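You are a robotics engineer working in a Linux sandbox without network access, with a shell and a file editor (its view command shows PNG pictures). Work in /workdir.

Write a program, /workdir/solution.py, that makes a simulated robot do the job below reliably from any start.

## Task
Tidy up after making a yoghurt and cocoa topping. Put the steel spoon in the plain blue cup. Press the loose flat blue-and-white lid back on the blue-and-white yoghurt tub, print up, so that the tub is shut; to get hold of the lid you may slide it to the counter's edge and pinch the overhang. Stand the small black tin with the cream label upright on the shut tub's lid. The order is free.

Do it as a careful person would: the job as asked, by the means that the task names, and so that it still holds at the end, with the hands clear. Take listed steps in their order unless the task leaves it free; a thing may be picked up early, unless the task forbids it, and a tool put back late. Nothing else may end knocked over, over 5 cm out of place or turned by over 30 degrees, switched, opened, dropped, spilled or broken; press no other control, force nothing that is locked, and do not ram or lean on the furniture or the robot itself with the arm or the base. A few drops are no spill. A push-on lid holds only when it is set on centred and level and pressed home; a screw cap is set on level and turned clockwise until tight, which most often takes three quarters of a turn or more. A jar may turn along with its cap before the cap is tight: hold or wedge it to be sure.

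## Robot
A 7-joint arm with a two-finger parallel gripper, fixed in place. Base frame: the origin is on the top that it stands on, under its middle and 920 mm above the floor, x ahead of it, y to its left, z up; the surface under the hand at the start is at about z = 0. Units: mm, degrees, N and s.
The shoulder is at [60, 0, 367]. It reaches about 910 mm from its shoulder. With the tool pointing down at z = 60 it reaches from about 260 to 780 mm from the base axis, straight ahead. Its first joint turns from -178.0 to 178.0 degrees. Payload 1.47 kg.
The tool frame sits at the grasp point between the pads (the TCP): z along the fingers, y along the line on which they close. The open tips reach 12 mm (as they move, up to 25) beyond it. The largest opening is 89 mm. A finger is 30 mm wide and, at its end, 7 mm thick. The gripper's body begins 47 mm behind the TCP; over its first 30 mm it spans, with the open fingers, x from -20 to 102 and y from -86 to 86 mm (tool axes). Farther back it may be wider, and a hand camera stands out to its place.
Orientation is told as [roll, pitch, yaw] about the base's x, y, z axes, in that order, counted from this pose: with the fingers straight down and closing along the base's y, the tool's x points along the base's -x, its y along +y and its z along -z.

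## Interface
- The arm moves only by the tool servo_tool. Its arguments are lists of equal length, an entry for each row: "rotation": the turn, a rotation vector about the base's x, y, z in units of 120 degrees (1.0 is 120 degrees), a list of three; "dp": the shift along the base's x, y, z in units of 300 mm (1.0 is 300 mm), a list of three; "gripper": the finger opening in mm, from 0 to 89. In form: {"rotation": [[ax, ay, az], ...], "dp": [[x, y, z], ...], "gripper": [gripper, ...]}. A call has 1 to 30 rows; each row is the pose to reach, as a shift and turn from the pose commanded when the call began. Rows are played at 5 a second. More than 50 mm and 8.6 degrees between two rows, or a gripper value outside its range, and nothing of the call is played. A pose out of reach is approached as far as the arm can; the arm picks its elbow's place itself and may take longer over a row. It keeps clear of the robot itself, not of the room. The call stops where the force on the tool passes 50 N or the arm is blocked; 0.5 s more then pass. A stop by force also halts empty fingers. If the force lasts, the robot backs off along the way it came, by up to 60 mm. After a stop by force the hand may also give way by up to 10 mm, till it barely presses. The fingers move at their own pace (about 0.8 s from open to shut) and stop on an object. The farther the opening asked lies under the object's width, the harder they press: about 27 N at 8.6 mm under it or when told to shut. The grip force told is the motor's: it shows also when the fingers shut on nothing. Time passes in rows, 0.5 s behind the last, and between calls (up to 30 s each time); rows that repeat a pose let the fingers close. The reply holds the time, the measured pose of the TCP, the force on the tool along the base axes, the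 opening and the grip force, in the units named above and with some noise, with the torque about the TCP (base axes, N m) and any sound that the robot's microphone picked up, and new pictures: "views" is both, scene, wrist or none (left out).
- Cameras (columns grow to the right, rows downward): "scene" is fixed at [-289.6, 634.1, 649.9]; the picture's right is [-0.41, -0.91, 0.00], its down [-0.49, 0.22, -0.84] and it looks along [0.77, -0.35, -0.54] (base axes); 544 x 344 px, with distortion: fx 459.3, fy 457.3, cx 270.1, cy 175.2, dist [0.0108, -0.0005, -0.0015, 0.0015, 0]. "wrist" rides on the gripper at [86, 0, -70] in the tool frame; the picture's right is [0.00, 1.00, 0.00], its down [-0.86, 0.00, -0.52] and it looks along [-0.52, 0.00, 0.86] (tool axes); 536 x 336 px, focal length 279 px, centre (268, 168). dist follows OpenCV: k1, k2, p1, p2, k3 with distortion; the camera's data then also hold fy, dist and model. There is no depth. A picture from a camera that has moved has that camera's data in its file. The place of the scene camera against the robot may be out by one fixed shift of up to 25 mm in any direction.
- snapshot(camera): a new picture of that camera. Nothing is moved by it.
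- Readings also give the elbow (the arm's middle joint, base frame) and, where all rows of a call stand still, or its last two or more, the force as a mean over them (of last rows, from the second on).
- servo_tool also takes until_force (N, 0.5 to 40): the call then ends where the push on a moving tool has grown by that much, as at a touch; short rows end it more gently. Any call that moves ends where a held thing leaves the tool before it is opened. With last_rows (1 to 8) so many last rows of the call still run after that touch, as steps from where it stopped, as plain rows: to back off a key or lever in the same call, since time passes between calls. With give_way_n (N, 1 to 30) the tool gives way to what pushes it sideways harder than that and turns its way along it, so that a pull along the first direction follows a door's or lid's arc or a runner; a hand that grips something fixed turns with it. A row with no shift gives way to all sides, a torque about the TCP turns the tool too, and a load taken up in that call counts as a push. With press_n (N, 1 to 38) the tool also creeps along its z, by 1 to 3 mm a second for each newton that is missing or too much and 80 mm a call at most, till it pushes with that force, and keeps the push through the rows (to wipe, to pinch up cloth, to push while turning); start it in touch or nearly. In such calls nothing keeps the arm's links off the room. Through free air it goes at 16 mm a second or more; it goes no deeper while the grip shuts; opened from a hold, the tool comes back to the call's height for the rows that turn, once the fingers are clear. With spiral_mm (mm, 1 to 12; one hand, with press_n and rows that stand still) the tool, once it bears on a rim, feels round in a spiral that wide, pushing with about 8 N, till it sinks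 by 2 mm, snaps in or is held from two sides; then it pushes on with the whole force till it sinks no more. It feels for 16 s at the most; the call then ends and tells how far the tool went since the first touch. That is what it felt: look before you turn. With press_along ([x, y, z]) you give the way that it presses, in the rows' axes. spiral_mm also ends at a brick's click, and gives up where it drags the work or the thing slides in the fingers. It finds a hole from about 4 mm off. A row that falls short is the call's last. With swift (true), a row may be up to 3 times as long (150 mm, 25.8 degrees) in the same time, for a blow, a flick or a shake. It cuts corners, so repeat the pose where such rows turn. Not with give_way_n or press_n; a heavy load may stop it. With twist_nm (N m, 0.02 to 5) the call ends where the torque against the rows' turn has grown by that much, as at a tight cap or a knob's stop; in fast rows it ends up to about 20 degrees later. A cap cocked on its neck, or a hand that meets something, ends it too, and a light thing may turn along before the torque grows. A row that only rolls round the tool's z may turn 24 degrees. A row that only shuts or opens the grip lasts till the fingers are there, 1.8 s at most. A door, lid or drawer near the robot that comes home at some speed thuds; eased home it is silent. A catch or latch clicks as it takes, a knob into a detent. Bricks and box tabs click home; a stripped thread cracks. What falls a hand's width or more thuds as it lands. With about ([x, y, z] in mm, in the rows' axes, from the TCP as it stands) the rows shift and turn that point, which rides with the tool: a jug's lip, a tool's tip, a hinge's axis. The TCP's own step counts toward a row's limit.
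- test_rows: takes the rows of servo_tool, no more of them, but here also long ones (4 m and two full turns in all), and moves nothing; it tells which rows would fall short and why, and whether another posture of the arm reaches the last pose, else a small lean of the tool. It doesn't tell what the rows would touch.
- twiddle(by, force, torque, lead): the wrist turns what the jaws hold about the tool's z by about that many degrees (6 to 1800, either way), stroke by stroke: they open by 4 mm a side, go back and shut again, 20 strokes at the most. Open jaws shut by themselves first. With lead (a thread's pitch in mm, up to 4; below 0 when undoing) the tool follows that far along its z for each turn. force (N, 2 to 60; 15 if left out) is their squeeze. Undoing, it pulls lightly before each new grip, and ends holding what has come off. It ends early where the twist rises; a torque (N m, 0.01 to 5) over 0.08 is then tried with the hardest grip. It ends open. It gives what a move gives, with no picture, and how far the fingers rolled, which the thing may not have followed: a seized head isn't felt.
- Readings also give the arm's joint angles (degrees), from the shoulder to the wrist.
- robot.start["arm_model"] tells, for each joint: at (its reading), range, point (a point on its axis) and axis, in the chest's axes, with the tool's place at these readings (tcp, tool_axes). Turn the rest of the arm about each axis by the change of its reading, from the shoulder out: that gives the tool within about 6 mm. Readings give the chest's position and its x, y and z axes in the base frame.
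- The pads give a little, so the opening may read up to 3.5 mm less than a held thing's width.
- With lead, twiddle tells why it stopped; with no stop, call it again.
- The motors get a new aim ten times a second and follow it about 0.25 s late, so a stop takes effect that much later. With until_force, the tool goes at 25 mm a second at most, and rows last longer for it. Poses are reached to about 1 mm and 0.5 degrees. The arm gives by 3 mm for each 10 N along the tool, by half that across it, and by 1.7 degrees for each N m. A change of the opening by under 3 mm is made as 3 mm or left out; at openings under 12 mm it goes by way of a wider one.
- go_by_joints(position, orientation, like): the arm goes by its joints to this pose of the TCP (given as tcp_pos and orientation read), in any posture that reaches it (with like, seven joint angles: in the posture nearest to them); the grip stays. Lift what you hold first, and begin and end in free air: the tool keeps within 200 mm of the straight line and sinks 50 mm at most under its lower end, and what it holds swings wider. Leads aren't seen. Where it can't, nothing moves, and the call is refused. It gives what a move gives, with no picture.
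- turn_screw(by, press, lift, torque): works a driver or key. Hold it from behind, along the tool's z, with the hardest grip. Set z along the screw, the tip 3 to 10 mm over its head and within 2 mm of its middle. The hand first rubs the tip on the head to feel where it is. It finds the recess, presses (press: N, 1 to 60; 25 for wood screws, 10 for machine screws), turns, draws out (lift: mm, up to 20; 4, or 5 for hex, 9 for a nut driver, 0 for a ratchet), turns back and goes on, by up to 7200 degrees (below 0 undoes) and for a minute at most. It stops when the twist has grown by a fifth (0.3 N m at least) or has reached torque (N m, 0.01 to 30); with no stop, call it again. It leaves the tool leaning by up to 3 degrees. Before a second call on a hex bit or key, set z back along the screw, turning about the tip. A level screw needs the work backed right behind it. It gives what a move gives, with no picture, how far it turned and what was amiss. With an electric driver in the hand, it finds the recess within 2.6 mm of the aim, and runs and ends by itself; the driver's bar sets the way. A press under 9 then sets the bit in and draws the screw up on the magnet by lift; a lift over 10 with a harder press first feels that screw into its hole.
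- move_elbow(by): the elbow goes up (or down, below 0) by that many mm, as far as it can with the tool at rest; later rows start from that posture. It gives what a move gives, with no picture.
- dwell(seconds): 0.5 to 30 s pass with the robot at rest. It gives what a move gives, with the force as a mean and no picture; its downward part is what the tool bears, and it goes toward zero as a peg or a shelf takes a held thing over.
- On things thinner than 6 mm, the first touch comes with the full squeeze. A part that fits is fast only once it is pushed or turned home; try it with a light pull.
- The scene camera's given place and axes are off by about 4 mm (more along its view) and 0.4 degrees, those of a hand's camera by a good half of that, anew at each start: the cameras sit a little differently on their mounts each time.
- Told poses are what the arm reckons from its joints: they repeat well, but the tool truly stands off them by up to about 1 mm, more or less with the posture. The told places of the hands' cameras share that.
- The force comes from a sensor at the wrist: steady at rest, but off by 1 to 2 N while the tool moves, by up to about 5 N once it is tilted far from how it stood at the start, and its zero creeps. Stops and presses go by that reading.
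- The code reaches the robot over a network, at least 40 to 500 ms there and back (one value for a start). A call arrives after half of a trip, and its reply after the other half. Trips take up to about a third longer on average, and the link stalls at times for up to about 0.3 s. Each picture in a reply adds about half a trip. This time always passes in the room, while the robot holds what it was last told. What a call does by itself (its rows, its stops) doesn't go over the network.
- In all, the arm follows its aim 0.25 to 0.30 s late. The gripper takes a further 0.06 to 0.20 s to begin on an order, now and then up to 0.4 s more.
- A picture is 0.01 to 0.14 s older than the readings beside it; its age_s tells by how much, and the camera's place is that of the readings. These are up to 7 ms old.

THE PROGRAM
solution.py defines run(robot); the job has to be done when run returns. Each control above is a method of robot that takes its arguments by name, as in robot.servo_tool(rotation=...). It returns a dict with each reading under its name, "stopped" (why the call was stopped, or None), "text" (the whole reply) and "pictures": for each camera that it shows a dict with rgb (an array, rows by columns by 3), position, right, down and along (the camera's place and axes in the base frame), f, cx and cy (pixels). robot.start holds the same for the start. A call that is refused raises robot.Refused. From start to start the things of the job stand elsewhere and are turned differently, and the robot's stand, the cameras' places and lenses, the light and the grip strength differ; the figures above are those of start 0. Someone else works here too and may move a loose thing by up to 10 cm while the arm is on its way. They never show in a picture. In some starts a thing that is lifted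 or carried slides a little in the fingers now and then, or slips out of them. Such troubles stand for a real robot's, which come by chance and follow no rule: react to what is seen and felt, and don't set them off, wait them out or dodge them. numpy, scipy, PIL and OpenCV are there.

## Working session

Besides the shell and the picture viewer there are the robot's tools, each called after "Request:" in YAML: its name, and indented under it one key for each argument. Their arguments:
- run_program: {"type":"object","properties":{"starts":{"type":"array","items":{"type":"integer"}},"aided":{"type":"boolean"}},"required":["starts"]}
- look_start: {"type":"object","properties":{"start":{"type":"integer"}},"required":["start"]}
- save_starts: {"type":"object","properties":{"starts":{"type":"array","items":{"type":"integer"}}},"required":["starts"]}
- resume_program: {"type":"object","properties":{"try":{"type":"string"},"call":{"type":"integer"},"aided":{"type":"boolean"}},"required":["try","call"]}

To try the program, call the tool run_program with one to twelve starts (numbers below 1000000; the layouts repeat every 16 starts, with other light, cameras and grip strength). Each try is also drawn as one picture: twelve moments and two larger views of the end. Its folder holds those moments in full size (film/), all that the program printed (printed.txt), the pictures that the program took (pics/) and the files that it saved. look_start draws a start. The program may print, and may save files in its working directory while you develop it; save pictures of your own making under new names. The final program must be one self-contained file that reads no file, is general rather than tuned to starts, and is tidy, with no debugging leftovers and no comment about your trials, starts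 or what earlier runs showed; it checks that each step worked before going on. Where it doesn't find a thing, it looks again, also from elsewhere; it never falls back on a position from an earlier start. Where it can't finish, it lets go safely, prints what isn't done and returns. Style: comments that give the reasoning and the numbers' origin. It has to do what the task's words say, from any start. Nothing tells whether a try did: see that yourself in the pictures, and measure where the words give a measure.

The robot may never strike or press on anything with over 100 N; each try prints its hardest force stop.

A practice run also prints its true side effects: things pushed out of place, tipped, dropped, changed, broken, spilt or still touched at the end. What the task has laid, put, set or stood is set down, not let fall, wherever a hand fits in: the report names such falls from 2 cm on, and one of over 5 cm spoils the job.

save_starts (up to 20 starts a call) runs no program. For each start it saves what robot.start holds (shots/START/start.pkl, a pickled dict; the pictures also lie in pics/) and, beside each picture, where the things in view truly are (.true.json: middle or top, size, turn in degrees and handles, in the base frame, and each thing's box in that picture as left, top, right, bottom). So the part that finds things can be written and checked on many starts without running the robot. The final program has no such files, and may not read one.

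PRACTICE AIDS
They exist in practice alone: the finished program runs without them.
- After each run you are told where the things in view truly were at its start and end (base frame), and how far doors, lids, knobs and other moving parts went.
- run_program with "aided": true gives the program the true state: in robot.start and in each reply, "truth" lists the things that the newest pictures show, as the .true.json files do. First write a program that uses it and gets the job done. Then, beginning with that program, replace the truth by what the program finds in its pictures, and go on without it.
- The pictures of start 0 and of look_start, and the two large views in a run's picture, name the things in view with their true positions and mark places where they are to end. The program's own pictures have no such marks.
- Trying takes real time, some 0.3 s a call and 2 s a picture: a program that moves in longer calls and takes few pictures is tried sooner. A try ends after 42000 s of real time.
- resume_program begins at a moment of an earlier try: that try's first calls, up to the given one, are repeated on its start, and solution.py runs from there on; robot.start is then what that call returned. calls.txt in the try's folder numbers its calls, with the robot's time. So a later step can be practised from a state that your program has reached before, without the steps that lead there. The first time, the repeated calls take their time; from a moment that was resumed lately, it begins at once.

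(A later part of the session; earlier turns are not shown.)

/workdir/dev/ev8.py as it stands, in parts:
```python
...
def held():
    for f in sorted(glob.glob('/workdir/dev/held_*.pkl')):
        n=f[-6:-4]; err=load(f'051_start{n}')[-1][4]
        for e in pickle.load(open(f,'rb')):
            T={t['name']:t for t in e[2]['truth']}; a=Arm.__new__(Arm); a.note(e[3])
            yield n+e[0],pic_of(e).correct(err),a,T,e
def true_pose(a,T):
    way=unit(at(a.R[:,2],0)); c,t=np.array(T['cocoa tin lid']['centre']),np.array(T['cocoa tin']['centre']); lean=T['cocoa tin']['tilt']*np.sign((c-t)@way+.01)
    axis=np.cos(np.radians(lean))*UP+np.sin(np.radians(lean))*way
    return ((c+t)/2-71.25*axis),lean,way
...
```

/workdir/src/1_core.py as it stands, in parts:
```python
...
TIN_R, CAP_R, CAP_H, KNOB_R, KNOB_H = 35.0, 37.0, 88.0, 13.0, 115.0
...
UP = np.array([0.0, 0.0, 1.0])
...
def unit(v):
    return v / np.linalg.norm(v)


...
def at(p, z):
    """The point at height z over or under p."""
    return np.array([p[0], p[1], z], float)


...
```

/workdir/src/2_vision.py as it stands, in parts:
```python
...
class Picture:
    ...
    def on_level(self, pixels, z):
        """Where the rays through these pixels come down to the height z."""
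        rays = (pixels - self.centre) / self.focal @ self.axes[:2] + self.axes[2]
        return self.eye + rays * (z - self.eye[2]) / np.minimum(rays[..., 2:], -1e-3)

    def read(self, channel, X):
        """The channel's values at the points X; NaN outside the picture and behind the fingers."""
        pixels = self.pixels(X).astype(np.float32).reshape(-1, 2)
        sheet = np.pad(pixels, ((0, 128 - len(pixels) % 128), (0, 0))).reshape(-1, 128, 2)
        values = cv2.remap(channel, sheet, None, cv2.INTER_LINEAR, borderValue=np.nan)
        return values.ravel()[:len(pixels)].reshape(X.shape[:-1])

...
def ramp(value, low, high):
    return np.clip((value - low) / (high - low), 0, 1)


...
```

```bash
cd /workdir; head -c 29000 src/5_job.py
```

```text
# ----------------------------------------------------------------------------------------- job

SEE = {"lid": see_lid, "tub": see_tub, "cup": see_cup, "tin": see_tin, "spoon": see_spoon}
SURE = 0.62     # the things score 0.7 to 1 in a clear view, their look-alikes under 0.6


class Job:
    def __init__(self, robot):
        self.robot, self.arm, self.room = robot, Arm(robot), Room()
        self.kinematics = Kinematics(robot.start)
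        self.planner = Planner(self.kinematics, self.room)
        self.known = {}       # name -> its newest sighting
        self.done = set()     # the things that are where they belong
        self.missed = {}      # name -> where a close look failed to show it
        self.trail = []       # the stops that lead back to free air
        self.taken_at = None  # the stop of the trail at which the held thing was taken
        self.last_view = None
        self.presses = 0

    # ---- getting about

    def enter(self, plans, what):
        """Goes to the start of the best plan that the robot can follow, and returns its route."""
        for plan in plans[:10]:
            entry = plan.route.stops[0]
            if self.arm.jump(entry.p, entry.R, plan.first):
                if abs(self.arm.opening - entry.opening) > 1:
                    self.arm.grip(entry.opening)
                if len(plan.route.stops) == 1 or self.arm.can_follow(plan.route.stops[1:]):
                    self.trail = [entry]
                    return plan.route
        raise Trouble(f"there is no clear way to {what}")

    def plan(self, routes):
        return self.planner.rank(routes, self.arm.q, by_joints=True)

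    def plan_on(self, stop, q, routes):
        """Plans for going on from a stop, at which the arm has the joint angles q."""
        return self.planner.rank([r._replace(stops=[stop] + r.stops) for r in routes], q, by_joints=False)

    def plan_fetch(self, picks, places):
        """Ranks the best ways to take a thing by how well it can then be put down."""
        plans = []
        for pick in self.plan(picks)[:30]:
            sequel = self.plan_on(pick.route.stops[-1], pick.last, places(*pick.route.choice))
            if sequel:
                plans.append(pick._replace(cost=pick.cost + sequel[0].cost, sequel=sequel[0].route))
            if len(plans) == 6:
                break
        return sorted(plans, key=lambda plan: plan.cost)

    def visit(self, *stops):
        for stop in stops:
            self.arm.move(stop.p, stop.R)
            self.trail.append(stop)

    def creep(self, stop, step=3.0):
        """The last stretch to a thing, on which the hand should meet nothing."""
        if self.arm.feel(stop.p, 6.0, step):
            raise Trouble("the hand met something on its way")
        self.trail.append(stop)

    def take(self, name, least, most):
        self.taken_at = self.trail[-1]
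        self.arm.grip(0.0)
        if not least <= self.arm.width <= most:
            raise Trouble(f"the fingers did not close on the {name}")

    def let_go(self, way_out, step=15.0):
        """Opens the fingers and leaves by these stops."""
        self.taken_at, self.trail = None, way_out[::-1]
        self.arm.grip(way_out[0].opening)
        self.leave(step)

    def leave(self, step=18.0):
        """Goes back along the trail. What is still held is put back where it was taken."""
        while self.trail:
            stop = self.trail.pop()
            if stop is self.taken_at:
                self.arm.feel(stop.p, 4.0)
                self.arm.grip(stop.opening)
                self.taken_at = None
            else:
                self.arm.move(stop.p, stop.R, step)
                step = 18.0

    def recover(self):
        """Gets the hand empty and into free air after any trouble."""
        if any(word in (self.arm.reply.get("stopped") or "") for word in ("force", "blocked")):
            self.room.bumps.append(Stop(self.arm.p, self.arm.R))
        for _ in range(len(self.trail) + 2):
            if self.taken_at is not None and self.arm.width < 1.5:
                # It has slipped out and may lie on the trail now, so the way out is straight up.
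                inwards = 30 * unit(self.kinematics.shoulder - self.arm.p)
                self.trail = [Stop(at(self.arm.p + inwards, max(self.arm.p[2], TRAVEL_Z)), self.arm.R)]
                self.taken_at = None
            try:
                return self.leave()
            except Trouble:
                continue

    # ---- looking

    def remember(self, name, sighting):
        self.known[name] = sighting
        self.room.things[name] = shapes(name, sighting)
        if name == "lid" and self.covered() and ("tub" not in self.known or apart(self.known["tub"].p, sighting.p) > 22):
            self.remember("tub", Sighting(sighting.score, at(sighting.p, TUB_H)))
        return sighting

    def covered(self):
        return "lid" in self.known and self.known["lid"].p[2] > TUB_H

    def view(self, target, height=TRAVEL_Z + 110):
        """A picture from over the target, or from as near to that as the arm reaches."""
        self.enter(self.plan(view_routes(target, height, self.kinematics.shoulder)), "a place to look from")
        self.trail, self.last_view = [], self.arm.picture()
        return self.last_view

    def on_counter(self, sightings):
        return (s for s in sightings if self.room.edge is None or -25 < self.room.edge.inside(s.p) < COUNTER_DEPTH)

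    def take_stock(self, pictures, names):
        """Notes where these things show best; views from straight above count most."""
        for name in names:
            seen = [s._replace(score=s.score - picture.slant(s.p) / 400)
                    for picture in pictures for s in self.on_counter(SEE[name](picture)) if s.score >= SURE]
            if seen:
                self.remember(name, best(seen, 0))
        if self.room.clutter is not None:
            for picture in pictures:
                self.room.clutter.add(picture, [part for parts in self.room.things.values() for part in parts])
            self.room.clutter.update()

    def loose(self):
        """The things that are still to be kept track of."""
        settled = self.done | ({"tub"} if self.covered() else set()) | ({"cup"} if "spoon" in self.done else set())
        return [name for name in SEE if name not in settled]

    def survey(self, spread=1.0):
        """Pictures of the counter from its edge to its back, 600 mm to each side of the lid's place."""
        edge, pictures = self.room.edge, []
        for along, inside in ((400, 150), (300, 430), (100, 430), (-100, 430), (-300, 430), (-400, 220), (-150, 150), (130, 150)):
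            try:
                pictures.append(self.view(edge.point + spread * (along * edge.along + inside * edge.inward), 500))
            except Trouble:
                continue    # that place is under the robot or far out of its reach
        return pictures

    def first_sight_of_lid(self):
        """The lid from above. The fixed camera gives hints; failing that, the arm looks round."""
        pictures = [self.arm.picture(), self.arm.picture("scene")]
        hints = sorted((peak for picture in pictures for peak in best_places(picture, lid_look, LID_H)), key=lambda peak: -peak[0])
        ahead = azimuth(self.arm.p - self.kinematics.shoulder)
        around = [at(self.kinematics.shoulder + 480 * heading(ahead + turn), LID_H) for turn in (0, 35, -35, 70, -70)]
        for place, height in [(hint, TRAVEL_Z + 110) for _, hint in hints[:3]] + [(place, 600) for place in around]:
            try:
                picture = self.view(place, height)
                lid = best(see_lid(picture), SURE)
                if lid and picture.slant(lid.p) > 10:
                    picture = self.view(lid.p)
                    lid = best(see_lid(picture), SURE)
            except Trouble:
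                continue
            if lid:
                return self.remember("lid", lid), picture
        raise Trouble("the lid is nowhere to be seen")

    def calibrate(self):
        """Sights the lid's label from two sides and two heights, to learn how the camera sits."""
        lid, pictures, labels = self.known["lid"].p, [], []
        away = azimuth(lid - self.kinematics.shoulder)

        def stops(_, yaw, low):
            R = leaning(away + yaw, CAMERA_LEAN)
            return [Stop(at(lid + aside * R[:, 1], z) - R @ CAMERA_AT, R)
                    for aside, z in ((-130, TRAVEL_Z + 110), (0, low), (130, TRAVEL_Z + 110))]

        for side in (1, -1):
            choices = [(side * yaw, low) for yaw in (90, 70, 50, 30) for low in (230, 270, 330)]
            route = self.enter(self.plan(routes_for(stops, None, choices, lambda yaw, low: (low - abs(yaw)) / 10)), "the lid")
            for stop in route.stops:
                self.trail = [route.stops[0]]
                self.arm.move(stop.p, stop.R)
                picture = self.arm.picture()
                label = best(see_lid(picture, [LID_H], near=lid, within=130), 0.8)
                if label:
                    pictures.append(picture)
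                    labels.append(self.remember("lid", label).p)
            self.trail = []
        error = camera_error(pictures, labels) if len(labels) >= 4 else None
        if error is None:
            raise Trouble("the sightings of the lid disagree")
        self.arm.camera_error = error
        return pictures

    def get_bearings(self):
        lid, picture = self.first_sight_of_lid()
        self.room.edge = Edge([picture], lid.p)
        pictures = self.survey()
        self.room.edge = Edge(pictures + [picture], lid.p)
        self.take_stock(pictures + [picture], ["tub", "cup", "tin", "spoon"])
        pictures += self.calibrate()
        self.room.edge = Edge([picture.correct(self.arm.camera_error) for picture in pictures], lid.p)
        self.room.clutter = Clutter(self.room.edge)
        self.take_stock(pictures, [])

    def find(self, name):
        """Where a thing is now, from straight above. Looks round, from ever new places, if it has gone."""
        spreads = [1.0, 0.8, 0.6]
        for _ in range(8):
            if name in self.known:
                aim = self.known[name].p
                picture = self.view(aim, max(TRAVEL_Z + 110, aim[2] + 250))
                seen = best(self.on_counter(SEE[name](picture)), SURE)
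                self.take_stock([picture], [other for other in self.loose() if other != name])
                if seen and np.linalg.norm(self.remember(name, seen).p - aim) < 40:
                    return seen
                if seen:
                    continue
                del self.known[name]
                self.room.things.pop(name, None)
            if not spreads:
                break
            self.take_stock(self.survey(spreads.pop(0)), {name, *self.loose()})
        raise Trouble(f"the {name} is nowhere to be seen")

    def confirm(self, name, seen):
        """Takes in what a close look showed of a thing that should be where it was.

        If it does not show, the step starts over from above. Should it then be found at the same
        place, it is only hidden from this side, and the look from above holds.
        """
        before = self.known[name]
        if seen is None:
            if name in self.missed and apart(self.missed[name], before.p) < 6:
                return before
            self.missed[name] = before.p
            raise Trouble(f"the {name} is not where it was")
        self.remember(name, seen)
        if apart(seen.p, before.p) > 10 or (seen.way is not None and seen.way @ before.way < 0.98):
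            raise Trouble(f"the {name} has been moved")
        return seen

    def glance(self, name):
        return self.confirm(name, best(SEE[name](self.arm.picture(), near=self.known[name].p, within=130)))

    def carry(self, routes, what):
        """Carries what is held to the first stop of the best route from here, and gives its choice."""
        here = self.trail[-1]._replace(p=self.arm.p, R=self.arm.R)
        for plan in self.plan_on(here, self.arm.q, routes)[:10]:
            if self.arm.can_follow(plan.route.stops[1:]):
                self.visit(plan.route.stops[1])
                return plan.route.choice
        raise Trouble(f"there is no clear way to {what}")

    def azimuths(self, target, spread):
        """Ways to come at a target: round the one from the robot and the one from the counter's edge."""
        middle = azimuth(unit(at(target - self.kinematics.shoulder, 0)) + self.room.edge.inward)
        return middle + np.arange(-spread, spread + 1, 10.0)

    # ---- the lid

    def push_lid(self, lid):
        edge = self.room.edge
        out = azimuth(-edge.inward)

        def price(az, length, lean):
            goal = lid.p + length * heading(az)
            room_to_pinch = edge.into_aisle(goal - 400 * edge.inward)
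            return abs(az - out) / 5 + lean / 8 + max(200 - room_to_pinch, 0) / 8 + 25 * (edge.inside(goal) > OVERHANG_AT + 1)

        pushes = [(out + turn, (edge.inside(lid.p) - OVERHANG_AT) / np.cos(np.radians(turn))) for turn in range(-60, 61, 10)]
        pushes += [(out + turn, 70.0) for turn in (-110, -90, 90, 110)]    # aside first, if it is hemmed in
        choices = [(*push, lean) for push in pushes for lean in (0, 14, 28)]
        route = self.enter(self.plan(routes_for(push_stops, lid.p, choices, price)), "push the lid")
        self.visit(route.stops[1])
        lid = self.glance("lid")
        over, behind, pushed, *way_out = push_stops(lid.p, *route.choice)[2:]
        self.visit(over)
        self.creep(behind)
        if self.arm.feel(pushed.p, 8.0, step=5.0):
            self.trail[2:] = [over._replace(p=self.arm.p + 60 * UP)]
            raise Trouble("the lid does not slide")
        self.remember("lid", lid._replace(p=lid.p + route.choice[1] * heading(route.choice[0])))
        self.trail = way_out[::-1]
        self.leave()

    def sight_hold(self, picture):
        hold = see_held_lid(picture, self.arm.p, self.arm.R)
        if hold is None or hold.droop > 20:
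            raise Trouble("the lid sits badly in the fingers")
        return hold

    def check_tub(self, picture):
        """A check only: seen from the side, the tub's distance is too unsure to aim by."""
        tub = self.known["tub"]
        self.confirm("tub", tub if tub_stands_at(picture, tub.p) else None)

    def cover_tub(self, lid):
        inward, tub = azimuth(self.room.edge.inward), self.known["tub"].p

        def places(az, side, inwards, hold=MEANT_HOLD):
            return routes_for(cover_stops, tub, [(way, side * lid.way[2], hold) for way in self.azimuths(tub, 90)])

        choices = [(inward + turn, side, inwards) for turn in range(-30, 31, 10) for side in (1, -1) for inwards in (50, 0)]
        picks = routes_for(pinch_stops, lid, choices, lambda az, side, inwards: abs(az - inward) / 10 + 4 * (not inwards))
        route = self.enter(self.plan_fetch(picks, places), "pinch the lid")
        _, look, before, grip, *lifted = route.stops
        self.visit(look)
        self.glance("lid")      # a check only: this view is too flat to aim by
        self.visit(before)
        self.creep(grip)
        self.take("lid", 6.0, 12.0)
        self.visit(*lifted)
        del self.room.things["lid"]
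        az, side, hold = self.carry(places(*route.choice, self.sight_hold(self.arm.picture())), "the tub")
        for stage in (1, 2):
            self.visit(cover_stops(tub, az, side, hold)[stage])
            picture = self.arm.picture()
            hold = self.sight_hold(picture)
            self.check_tub(picture)
        over, low, hooked, free, *way_out = cover_stops(tub, az, side, hold)[2:]
        self.visit(over)
        # The tub tips at about 2 N and would fling the lid off as it rocked back, so nothing may bear on it.
        unloaded = self.arm.weigh()
        for stop in (low, hooked):
            self.arm.feel(stop.p, 2.0)
            self.arm.ease(unloaded)
        if self.arm.p[2] > hooked.p[2] + 9:
            raise Trouble("the lid does not come down on the tub")
        self.check_tub(self.arm.picture())
        self.remember("lid", Sighting(1.0, at(tub, SHUT_H), UP))
        self.taken_at, self.trail, self.arm.opening = None, way_out[::-1], free.opening
        self.arm.move(self.arm.p + free.p - hooked.p, step=1.0)
        self.arm.ease(unloaded)
        self.let_go([stop._replace(p=stop.p + self.arm.p - free.p) for stop in way_out], step=4.0)

    def press_lid(self, lid, in_doubt):
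        choices = [(az, tilt) for az in self.azimuths(lid.p, 90)[::2] for tilt in (10, 20, 30, 40)]
        route = self.enter(self.plan(routes_for(press_stops, lid.p, choices, lambda az, tilt: tilt / 15)), "press the lid")
        _, high, over, seated = route.stops
        self.visit(high, over)
        if not self.arm.feel(seated.p - 8 * UP, 2.0):
            raise Trouble("the lid is not on the tub")
        # A lid that is off by a millimetre or more rides on the rim, 3 mm too high. Under a light
        # finger it slides there without tipping the tub, and drops in as it passes the middle.
        shut = False
        if in_doubt or self.arm.p[2] > seated.p[2] + 1.2:
            shut |= self.arm.bear_down(3, at(self.known["tub"].p - lid.p, 0))
        if in_doubt or self.arm.p[2] > seated.p[2] + 1.2:
            shut |= self.arm.bear_down(3, spiral_mm=10 if in_doubt else 6)
        # The arm bends sideways under load, so the force rises and falls by steps, giving way.
        # A stretched arm counts as blocked after a call of over 28 N, so the top force comes at once.
        for force in (12, 20, 27, 38):
            shut |= self.arm.bear_down(force, give_way_n=1)
            if self.arm.reply["stopped"] or (shut and force >= 20):
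                break
        for force in (28, 19, 11, 5, 1.5):
            if force < self.arm.force[2]:
                self.arm.bear_down(force, give_way_n=1)
        if shut:
            self.done.add("lid")
        self.arm.move(self.arm.p + 35 * UP)
        self.trail.pop()
        self.leave()

    def shut_tub(self):
        for _ in range(8):
            lid = self.find("lid")
            if self.covered():
                self.press_lid(lid, in_doubt=self.presses > 0)
                self.presses += 1
            elif self.room.edge.inside(lid.p) > OVERHANG_AT + 5:
                self.push_lid(lid)
            else:
                self.find("tub")
                self.cover_tub(lid)
            if "lid" in self.done:
                return

    # ---- the spoon

    def spoon_in_cup(self):
        cup = self.find("cup")
        way = None if best(see_spoon(self.last_view), 0.8) else see_handle_in_cup(self.last_view, cup.p)
        if way is not None:
            self.remember("cup", cup._replace(way=way))
            self.room.things.pop("spoon", None)
            self.done.add("spoon")
        return way is not None

    def spoon_routes(self):
        """The routes that take the spoon, and a function that gives those that put it in the cup."""
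        spoon, cup = self.known["spoon"], self.known["cup"].p

        def price(az, tilt, aside, carry_z):    # the handle is best left pointing away from later work
            later = [self.known[name].p for name in ("tin", "tub") if name in self.known and "tin" not in self.done]
            return tilt / 8 + sum(max(220 - apart(cup + 80 * heading(az), place), 0) / 10 for place in later)

        def places(askew, carry_z):
            choices = [(az, tilt, aside, carry_z) for az in self.azimuths(cup, 120)[::2] for tilt in (55, 63) for aside in (-90, 90)]
            return routes_for(dip_stops, cup, choices, price)

        choices = [(askew, z) for askew in (0, -6, 6) for z in (260, 330)]
        return routes_for(spoon_stops, spoon, choices, lambda askew, z: abs(askew) + z / 50), places

    def stow_spoon(self):
        if self.spoon_in_cup():
            return
        self.find("spoon")
        picks, places = self.spoon_routes()
        route = self.enter(self.plan_fetch(picks, places), "the spoon")
        self.visit(route.stops[1])
        over, grip, lifted = spoon_stops(self.glance("spoon"), *route.choice)[2:]
        self.visit(over)
        self.glance("spoon")    # a check only: this view is too flat to aim by
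        # The handle is only 3 mm thick, so the tips first feel for the counter.
        self.arm.feel(grip.p - 3 * UP, 2.5)
        self.visit(grip._replace(p=self.arm.p + 1.2 * UP))
        self.take("spoon", 2.0, 12.0)
        self.visit(lifted)
        del self.room.things["spoon"]
        choice = self.carry(places(*route.choice), "the cup")
        high, over, down, *way_out = dip_stops(self.glance("cup").p, *choice)[1:]
        self.visit(high)
        if self.arm.feel(over.p, 3.0, step=5.0):
            raise Trouble("the spoon did not go into the cup")
        self.arm.feel(down.p - 8 * UP, 1.5)
        self.let_go(way_out)
        if not self.spoon_in_cup():
            raise Trouble("the spoon does not show in the cup")

    # ---- the tin

    def tin_on_tub(self):
        if self.find("tin").p[2] > SHUT_H + KNOB_H / 2:
            self.done.add("tin")
        return "tin" in self.done

    def tin_routes(self):
        """The routes that take the tin, and a function that gives those that stand it on the lid."""
        tin, lid = self.known["tin"].p, self.known["lid"].p

        def places(az, tilt, carry_z):
            return routes_for(stack_stops, lid, [(way, tilt, carry_z) for way in self.azimuths(lid, 90)])

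        choices = [(az, tilt, z) for az in self.azimuths(tin, 70) for tilt in (36, 42, 48, 54, 60, 66) for z in (235, 280)]
        return routes_for(tin_stops, tin, choices, lambda az, tilt, z: abs(tilt - 48) / 6 + z / 50), places

    def stand_tin(self):
        if "lid" not in self.done or self.tin_on_tub():
            return
        # The held tin will hide the lid, so that is looked at last of all before.
        lid, tin = self.find("lid").p, self.known["tin"].p
        picks, places = self.tin_routes()
        route = self.enter(self.plan_fetch(picks, places), "the tin")
        for stage in (1, 2):
            self.visit(tin_stops(tin, *route.choice)[stage])
            tin = self.glance("tin").p
        grip, *lifted = tin_stops(tin, *route.choice)[3:]
        self.creep(grip, step=5.0)
        self.take("tin", 64.0, 72.5)
        self.visit(*lifted)
        del self.room.things["tin"]
        over, down, *way_out = stack_stops(lid, *self.carry(places(*route.choice), "the tub"))[1:]
        self.visit(over)
        if not self.arm.feel(down.p - 8 * UP, 2.5):
            raise Trouble("the tin did not come down on the lid")
        self.remember("tin", Sighting(1.0, lid + KNOB_H * UP))
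        self.let_go(way_out)
        if not self.tin_on_tub():
            raise Trouble("the tin does not stand on the tub")

    # ---- the whole

    def foresee(self, routes, **changes):
        """The best plan for these routes if things had other shapes; one of endless cost if none."""
        things = self.room.things
        self.room.things = {name: parts for name, parts in {**things, **changes}.items() if parts}
        plans = self.plan_fetch(*routes)
        self.room.things = things
        return plans[0] if plans else Plan(np.inf, None, None, None)

    def tin_goes_first(self):
        """The spoon's handle may bar the way to the tin, and the tall stack that to the spoon or cup."""
        if self.done != {"lid"} or len(self.known) < len(SEE):
            return False
        spoon_now, tin_now = self.foresee(self.spoon_routes()), self.foresee(self.tin_routes())
        if spoon_now.route is None:
            return True
        cup = self.known["cup"]._replace(way=heading(spoon_now.sequel.choice[0]))
        tin_later = self.foresee(self.tin_routes(), cup=shapes("cup", cup), spoon=[])
        spoon_later = self.foresee(self.spoon_routes(), tin=shapes("tin", Sighting(1.0, self.known["lid"].p + KNOB_H * UP)))
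        return tin_now.cost + spoon_later.cost + 5 < spoon_now.cost + tin_later.cost

    def look_over(self):
        """A last look at the spoon and the tin: the one may have been upset while the other was seen to."""
        for name, in_place in (("spoon", self.spoon_in_cup), ("tin", self.tin_on_tub)):
            if name in self.done and not in_place():
                self.done.remove(name)

    def attempt(self, step):
        """Runs a step. Besides Trouble, a picture in which nothing can be fitted may end it."""
        try:
            return step()
        except (Trouble, self.robot.Refused, ValueError, LookupError, cv2.error) as trouble:
            print(f"{step.__name__}: {trouble}")
            self.recover()


TASKS = {"lid": "the lid is not pressed on the tub", "spoon": "the spoon is not in the cup", "tin": "the tin is not on the tub"}


def run(robot):
    job = Job(robot)
    for _ in range(6):
        if job.room.clutter is None:
            job.attempt(job.get_bearings)
        if job.room.clutter is None:
            continue
        steps = [("spoon", job.stow_spoon), ("tin", job.stand_tin)]
        if "lid" not in job.done:
            job.attempt(job.shut_tub)
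        for name, step in steps[::-1] if job.attempt(job.tin_goes_first) else steps:
            if name not in job.done:
                job.attempt(step)
        if job.done == set(TASKS):
            job.attempt(job.look_over)
        if job.done == set(TASKS):
            print("All is done.")
            return
    print("Not done:", "; ".join(text for name, text in TASKS.items() if name not in job.done))
```

```bash
cd /workdir; tail -c +29001 src/5_job.py; echo ------; cat dev/ev8.py; echo -----; cat dev/lib.py; echo ----; cat dev/trace.py; cat dev/mk.sh
```

```text
------
exec(open('/workdir/dev/lib.py').read())
import time
def held():
    for f in sorted(glob.glob('/workdir/dev/held_*.pkl')):
        n=f[-6:-4]; err=load(f'051_start{n}')[-1][4]
        for e in pickle.load(open(f,'rb')):
            T={t['name']:t for t in e[2]['truth']}; a=Arm.__new__(Arm); a.note(e[3])
            yield n+e[0],pic_of(e).correct(err),a,T,e
def true_pose(a,T):
    way=unit(at(a.R[:,2],0)); c,t=np.array(T['cocoa tin lid']['centre']),np.array(T['cocoa tin']['centre']); lean=T['cocoa tin']['tilt']*np.sign((c-t)@way+.01)
    axis=np.cos(np.radians(lean))*UP+np.sin(np.radians(lean))*way
    return ((c+t)/2-71.25*axis),lean,way
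def fit(pic,a,dims=(12.8,7,5.5),start=None):
    R,p=a.R,a.p; way=unit(at(R[:,2],0))
    v,u=np.mgrid[0:336:3,100:440:3]; rays=pic.on_level(np.stack([u,v],-1),pic.eye[2]-1).reshape(-1,3)-pic.eye
    brown=ramp(-pic.blue[v,u].ravel(),0.14,0.3); ok=np.isfinite(brown); rays,brown=rays[ok],brown[ok]
    depth=np.array([0,dims[1]/2,dims[1],10,14,18,22,27,27])[:,None]; radii=np.array([dims[0]]*3+[dims[2]]*5+[CAP_R-2])[:,None]
    def mis(x,soft):
        axis=np.cos(np.radians(x[3]))*UP+np.sin(np.radians(x[3]))*way; c=x[:3]-depth*axis-pic.eye
        d=np.linalg.norm(((c@axis)[:,None]/(rays@axis))[...,None]*rays-c[:,None],axis=-1)-radii
        m=0.5-0.5*np.tanh(d[:-1].min(0)/soft); cap=0.5-0.5*np.tanh(d[-1])
        return (m-brown)*np.maximum(m,cap)
    x=np.r_[p+8*way+54*UP,8]
    for soft in (3,0.6):
        f=least_squares(mis,x,args=(soft,),diff_step=None,x_scale=[1,1,1,2],max_nfev=25); x=f.x
    axis=np.cos(np.radians(x[3]))*UP+np.sin(np.radians(x[3]))*way
    return x[:3]-KNOB_H*axis,x[3],f.cost
if __name__=='__main__':
    H=list(held())
    for dims in ((12.8,7,5.5),(12.8,6,5.5),(12.8,7,6),(12.8,6,6),(12.8,8,6),(12.8,7,6.5)):
        print(dims,sum(fit(h[1],h[2],dims)[2] for h in H[::4]))
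    for tag,pic,a,T,e in H:
        t0=time.time(); foot,lean,cost=fit(pic,a,(12.8,7,6)); tf,tl,way=true_pose(a,T); d=foot-tf
        print(tag,'lean %.1f true %d'%(lean,tl),'foot err %.1f %.1f %.1f'%(d@way,d@np.cross(UP,way),d[2]),'cost %.0f'%cost,'%.1fs'%(time.time()-t0))
-----
import warnings,glob,types,sys,os
warnings.simplefilter('ignore')
for _f in sorted(glob.glob('/workdir/src/[1-9]*.py')): exec(compile(open(_f).read(),_f,'exec'))
sys.path.insert(0,'/workdir')
from dev.data import *
def pic_of(e,load=()):
    if e[1]!='wrist': return Picture(e[2]['pictures'][e[1]])
    a=Arm.__new__(Arm); a.note(e[3]); a.camera_error=np.zeros(6); a.robot=types.SimpleNamespace(snapshot=lambda camera:e[2]); return a.picture()
def true_place(T,n):
    nm={'lid':'lid','tub':'dairy tub','cup':'bean cup','tin':'cocoa tin','spoon':'cupping spoon'}[n]; t=T[nm]; p=np.array(t['centre'])
    if n=='spoon': p=p+heading(t['yaw'])*(86-BOWL_R)
    return p
SEE=dict(lid=see_lid,tub=see_tub,cup=see_cup,tin=see_tin,spoon=see_spoon)
def load(run):
    log=pickle.load(open(f'/workdir/runs/{run}/log.pkl','rb')); out=[]; T={}
    for e in log:
        T=dict(T); T.update({t['name']:t for t in e[2].get('truth',[])}); out.append((*e,T))
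    return out
def cpic(e):
    p=pic_of(e)
    return p.correct(e[4]) if e[4] is not None and e[1]=='wrist' else p
def overlay(e,pts,scale=3,crop=None):
    pic=cpic(e); im=cv2.resize(np.array(e[2]['pictures'][e[1]]['rgb']),None,fx=scale,fy=scale,interpolation=cv2.INTER_CUBIC); allp=[]
    for X,col in pts:
        for u,v in pic.pixels(np.reshape(X,(-1,3))):
            cv2.circle(im,(int((u+.5)*scale),int((v+.5)*scale)),1,col,-1); allp.append((u,v))
    if crop:
        c=(np.mean(allp,0)*scale).astype(int); im=np.pad(im,((crop,crop),(crop,crop),(0,0)))[c[1]:c[1]+2*crop,c[0]:c[0]+2*crop]
    return im
----


# ---- practice overlay
import pickle as _pk, time as _tm, traceback as _tb, warnings as _w
_w.simplefilter('ignore')
_NM={'lid':'lid','tub':'dairy tub','cup':'bean cup','tin':'cocoa tin','spoon':'cupping spoon'}
class _Spy:
    def __init__(s,r): s.r=r; s.start=r.start; s.Refused=r.Refused; s.log=[]; s.f=open('trace.txt','w'); s.T={}; s.last=r.start; s.n=0; s.job=None
    def say(s,*a): print(*a,file=s.f); s.f.flush()
    def __getattr__(s,k):
        def call(**kw):
            import sys
            fr=sys._getframe(1); chain=[]
            while fr and fr.f_code.co_name not in('run','_run0'): chain.append(fr.f_code.co_name); fr=fr.f_back
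            tag='<'.join(c for c in chain if c not in('_ent','_rec','_sh','attempt','enter','play','picture','<genexpr>','<lambda>'))
            s.n+=1
            try: r=getattr(s.r,k)(**kw)
            except s.Refused as e: s.say(s.n,tag,k,'REFUSED',str(e)[:150]); raise
            ch=''
            for t in r.get('truth',[]):
                o=s.T.get(t['name']); s.T[t['name']]=t
                if o and 'tilt' in t and t['name'] in (*_NM.values(),'cocoa tin lid','coffee box','recipe block') and (np.abs(np.subtract(o['centre'],t['centre'])).max()>0 or o['tilt']!=t['tilt']): ch+=f" [{t['name']} {np.array(t['centre']).astype(int)} tilt {t['tilt']} yaw {t['yaw']}]"
            if k=='snapshot': s.log.append((f'{s.n} {tag}',kw['camera'],r,s.last,None if s.job is None else s.job.arm.camera_error)); s.say(s.n,tag,'PIC',len(s.log)-1,ch)
            elif k=='test_rows': s.say(s.n,tag,r['text'][:120])
            else:
                s.last=r; ex={a:str(b)[:200] for a,b in r.items() if a not in _KN and not a.startswith('stopped in')}
                s.say(s.n,tag,'t',r['t'],r['tcp_pos'],'F',r['ft_force'],'w',r['gripper_width'],'q',np.round(r['joint angles']).astype(int),(r['stopped'] or '')[:60],ex or '',ch)
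            return r
        return call
_KN=['stopped','text','t','tcp_pos','orientation','ft_force','wrist_torque','gripper_width','finger_force','joint angles','elbow',"joints allow a turn about the tool's z of",'chest position','chest axes','truth','pictures','stops so far','mean force']
_run0=run; _init0=Job.__init__; _rem0=Job.remember; _ent0=Job.enter; _rec0=Job.recover
def _init(s,r): _init0(s,r); r.job=s
def _rem(s,name,x):
    t=s.robot.T.get(_NM[name]); e=''
    if t:
        p=np.array(t['centre'])+(heading(t['yaw'])*(86-BOWL_R) if name=='spoon' else 0); e=(x.p-p)[:2].round(1)
    s.robot.say('    seen',name,x.p.round(1),'%.2f'%x.score,'err',e); return _rem0(s,name,x)
def _ent(s,plans,what):
    if 'look' not in what: s.robot.say('    plans',what,[(round(float(p.cost),1),np.round(p.route.choice,0).tolist()) for p in plans[:4]],np.degrees(plans[0].last).round() if plans else '', 'cam',s.arm.camera_error.round(2))
    return _ent0(s,plans,what)
def _rec(s): s.robot.say('    RECOVER',_tb.format_exc().splitlines()[-1]); return _rec0(s)
_sh0=Job.sight_hold
def _sh(s,pic):
    h=_sh0(s,pic); t=s.robot.T['lid'] if s.robot.T else None
    s.robot.say('    hold',h.middle.round(1),h.droop,'' if not t else ('true',((t['centre']-s.arm.p)@s.arm.R).round(1))); return h
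Job.sight_hold=_sh
_fs0=Job.foresee
def _fs(s,routes,**ch):
    p=_fs0(s,routes,**ch); s.robot.say('    foresee',list(ch),round(float(p.cost),1),p.route and np.round(p.route.choice),p.sequel and np.round(p.sequel.choice)); return p
Job.foresee=_fs
Job.__init__=_init; Job.remember=_rem; Job.enter=_ent; Job.recover=_rec
def run(robot):
    spy=_Spy(robot)
    try:
        _run0(spy)
    finally:
        spy.say('cpu',_tm.process_time()); _pk.dump(spy.log,open('log.pkl','wb'))
#!/bin/bash
cd /workdir; cat src/[1-9]*.py dev/exp_head.py dev/$1.py > solution.py; python -m py_compile solution.py; : > dev/exp.log
```

```bash
cd /workdir; cat > dev/ev9.py <<'E'
exec(open('/workdir/dev/ev8.py').read().split("if __name__")[0])
H=list(held())
def fit2(pic,a,stem=6.5,w=0.3,head=6.5):
    R,p=a.R,a.p; way=unit(at(R[:,2],0))
    v,u=np.mgrid[0:336:3,100:440:3]; rays=pic.on_level(np.stack([u,v],-1),pic.eye[2]-1).reshape(-1,3)-pic.eye
    brown=ramp(-pic.blue[v,u].ravel(),0.14,0.3); ok=np.isfinite(brown); rays,brown=rays[ok],brown[ok]
    depth=np.array([0,head/2,head,10,14,18,22,27,27])[:,None]; radii=np.array([12.8]*3+[stem]*5+[CAP_R-2])[:,None]
    def pose(x):
        s,c=np.sin(np.radians(x[3])),np.cos(np.radians(x[3]))
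        axis=c*UP+s*way
        return p+x[0]*(c*way-s*UP)+x[1]*R[:,1]+x[2]*axis,axis
    def mis(x,soft):
        top,axis=pose(x); c=top-depth*axis-pic.eye
        d=np.linalg.norm(((c@axis)[:,None]/(rays@axis))[...,None]*rays-c[:,None],axis=-1)-radii
        m=0.5-0.5*np.tanh(d[:-1].min(0)/soft); cap=0.5-0.5*np.tanh(d[-1])
        return np.append((m-brown)*np.maximum(m,cap),w*(x[0]-8))
    x=np.r_[8,0,54,8.]
    for soft in (3,0.6):
        f=least_squares(mis,x,args=(soft,),x_scale=[1,1,1,2],max_nfev=25); x=f.x
    top,axis=pose(x)
    return top-KNOB_H*axis,x,f.cost
for tag,pic,a,T,e in H:
    tf,tl,way=true_pose(a,T); s,c=np.sin(np.radians(tl)),np.cos(np.radians(tl))
    out=f'{tag:22s} tilt {np.degrees(np.arccos(-a.R[2,2])):.0f} true lean {tl:.0f} ahead {(tf-a.p)@(c*way-s*UP):.1f} up {(tf-a.p)@(c*UP+s*way)+115:.1f} |'
    for stem,w in ((6.5,0.01),(6.5,0.4),(7,0.4)):
        foot,x,cost=fit2(pic,a,stem,w); d=foot-tf
        out+=' %5.1f (%5.1f %4.1f %4.1f) c%3.0f |'%(x[3]-tl,d@way,d@np.cross(UP,way),d[2],cost)
    print(out)
E
time python dev/ev9.py; cat dev/exp6.py
```

```text
57grip                 tilt 66 true lean 0 ahead 8.8 up 58.0 |   0.5 ( -3.3  1.9  1.8) c  4 |   0.3 ( -2.8  1.9  1.7) c  4 |  -1.0 ( -0.2  1.8  1.8) c  4 |
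57z87                  tilt 66 true lean 0 ahead 9.1 up 58.0 |   0.4 ( -3.2  1.9  1.4) c  6 |   0.2 ( -2.8  1.9  1.4) c  6 |  -1.1 ( -0.2  1.9  1.2) c  6 |
57z120                 tilt 66 true lean 23 ahead 3.7 up 46.5 |   0.5 ( -2.7  2.1  0.6) c  4 |  -0.6 ( -0.2  2.1 -1.1) c  6 |   2.1 ( -2.0  2.1 -5.6) c  4 |
57z150                 tilt 66 true lean 23 ahead 3.7 up 46.0 |   0.7 ( -2.5  2.0  0.4) c  4 |  -0.5 ( -0.0  2.0 -1.2) c  6 |   2.2 ( -1.9  2.1 -5.4) c  4 |
57z235                 tilt 66 true lean 23 ahead 3.8 up 45.4 |   0.8 ( -2.5  1.9  0.4) c  4 |  -0.4 (  0.1  1.9 -1.2) c  6 |   2.2 ( -1.7  2.0 -5.2) c  4 |
57back                 tilt 66 true lean 23 ahead 3.8 up 45.3 |   1.0 ( -3.2  1.3  0.9) c  4 |   1.8 ( -2.7  1.3 -2.8) c  7 |   2.4 ( -2.3  1.3 -5.2) c  4 |
60grip                 tilt 60 true lean 0 ahead 9.6 up 57.9 |   6.1 (-12.8 -1.5  2.3) c  8 |   0.5 ( -2.0 -1.5  1.3) c  8 |   0.5 ( -2.0 -1.5  1.3) c  8 |
60z87                  tilt 60 true lean -0 ahead 9.5 up 57.5 |   5.8 (-12.5 -1.6  2.6) c  8 |   0.2 ( -1.7 -1.6  1.7) c  8 |   0.2 ( -1.7 -1.6  1.7) c  8 |
60z120                 tilt 60 true lean 0 ahead 8.2 up 57.2 |   7.2 (-15.2 -1.4  2.5) c  8 |  -1.1 (  0.9 -1.4  1.2) c  9 |  -1.1 (  0.9 -1.4  1.2) c  9 |
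60z150                 tilt 60 true lean 22 ahead 3.7 up 45.6 |  -0.9 (  0.9 -1.5 -0.6) c  5 |  -1.6 (  2.2 -1.6 -1.4) c  6 |  -2.9 (  4.8 -1.6 -2.7) c  6 |
60z235                 tilt 60 true lean 22 ahead 3.9 up 45.7 |  -0.2 ( -0.3 -1.3 -0.1) c  4 |  -0.3 (  0.5 -1.3 -2.4) c  6 |  -1.9 (  3.2 -1.4 -2.1) c  5 |
60back                 tilt 60 true lean 22 ahead 3.4 up 45.7 |  -1.3 (  1.7 -1.7  0.8) c  5 |  -1.5 (  2.6 -1.6 -1.0) c  7 |  -3.2 (  5.5 -1.7 -1.2) c  6 |
62grip                 tilt 66 true lean 0 ahead 7.4 up 59.2 |   0.2 (  0.1 -0.4  0.8) c  6 |   0.1 (  0.1 -0.4  0.8) c  6 |  -0.7 (  1.8 -0.4  0.7) c  7 |
62z87                  tilt 66 true lean 0 ahead 8.1 up 58.8 |   0.2 ( -0.7 -0.5  1.2) c  6 |   0.2 ( -0.6 -0.5  1.2) c  6 |  -0.7 (  1.3 -0.5  1.1) c  6 |
62z120                 tilt 66 true lean 22 ahead 13.5 up 44.6 |   6.5 (  0.0 -0.4 -15.4) c 25 |   4.4 ( -6.6 -0.2  1.7) c 28 |  18.4 (-24.1 -0.1 12.9) c 18 |
62z150                 tilt 66 true lean 22 ahead 13.4 up 44.7 |   0.1 (  0.6 -0.2  0.1) c  3 |   0.5 ( -0.8 -0.2  1.6) c  5 |   0.6 ( -0.1 -0.2  0.6) c  6 |
62z235                 tilt 66 true lean 22 ahead 14.0 up 45.5 |   0.5 (  0.1 -1.0 -0.3) c  3 |   1.8 ( -2.7 -0.9  1.6) c  6 |   1.2 ( -1.0 -1.0  0.2) c  7 |
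62back                 tilt 66 true lean 22 ahead 14.3 up 44.9 |   0.5 ( -0.4 -0.8  0.0) c  4 |   1.5 ( -2.8 -0.7  2.2) c  6 |   1.0 ( -1.1 -0.7  0.6) c  7 |
import pickle
def run(robot):
    robot=Tr(robot); a=Arm(robot); a.opening=0.0; p0=a.p.copy(); log=[]; name=next_params(); say('==',name)
    way=unit(at(a.R[:,2],0))
    def st(tag,pic):
        if pic:
            r=robot.snapshot(camera='wrist'); log.append((tag,'wrist',r,a.reply,np.zeros(6)))
        t,c=robot.T['cocoa tin'],robot.T['cocoa tin lid']; d=np.array(t['centre'])-a.p; e=np.array(c['centre'])-t['centre']
        say(tag,a.reply['t'],round(a.p[2]),'w',a.width,a.reply['finger_force'],'ahead %.1f up %.1f'%(d@way,d[2]),'tilt',t['tilt'],c['tilt'],'cap %.1f %.1f'%(e@way,np.linalg.norm(e)),a.force,a.reply['wrist_torque'],a.reply['stopped'] or '')
    st('grip',1)
    for i,z in enumerate([87,100,110,120,130,140,150,170,200,235]):
        a.move(at(p0,z)); st(f'z{z}',i%3==0)
    a.move(a.p-100*way); st('back',1)
    pickle.dump(log,open(f'/workdir/dev/held_{name}.pkl','wb'))
real	0m36.317s
user	0m58.013s
sys	0m8.397s
```

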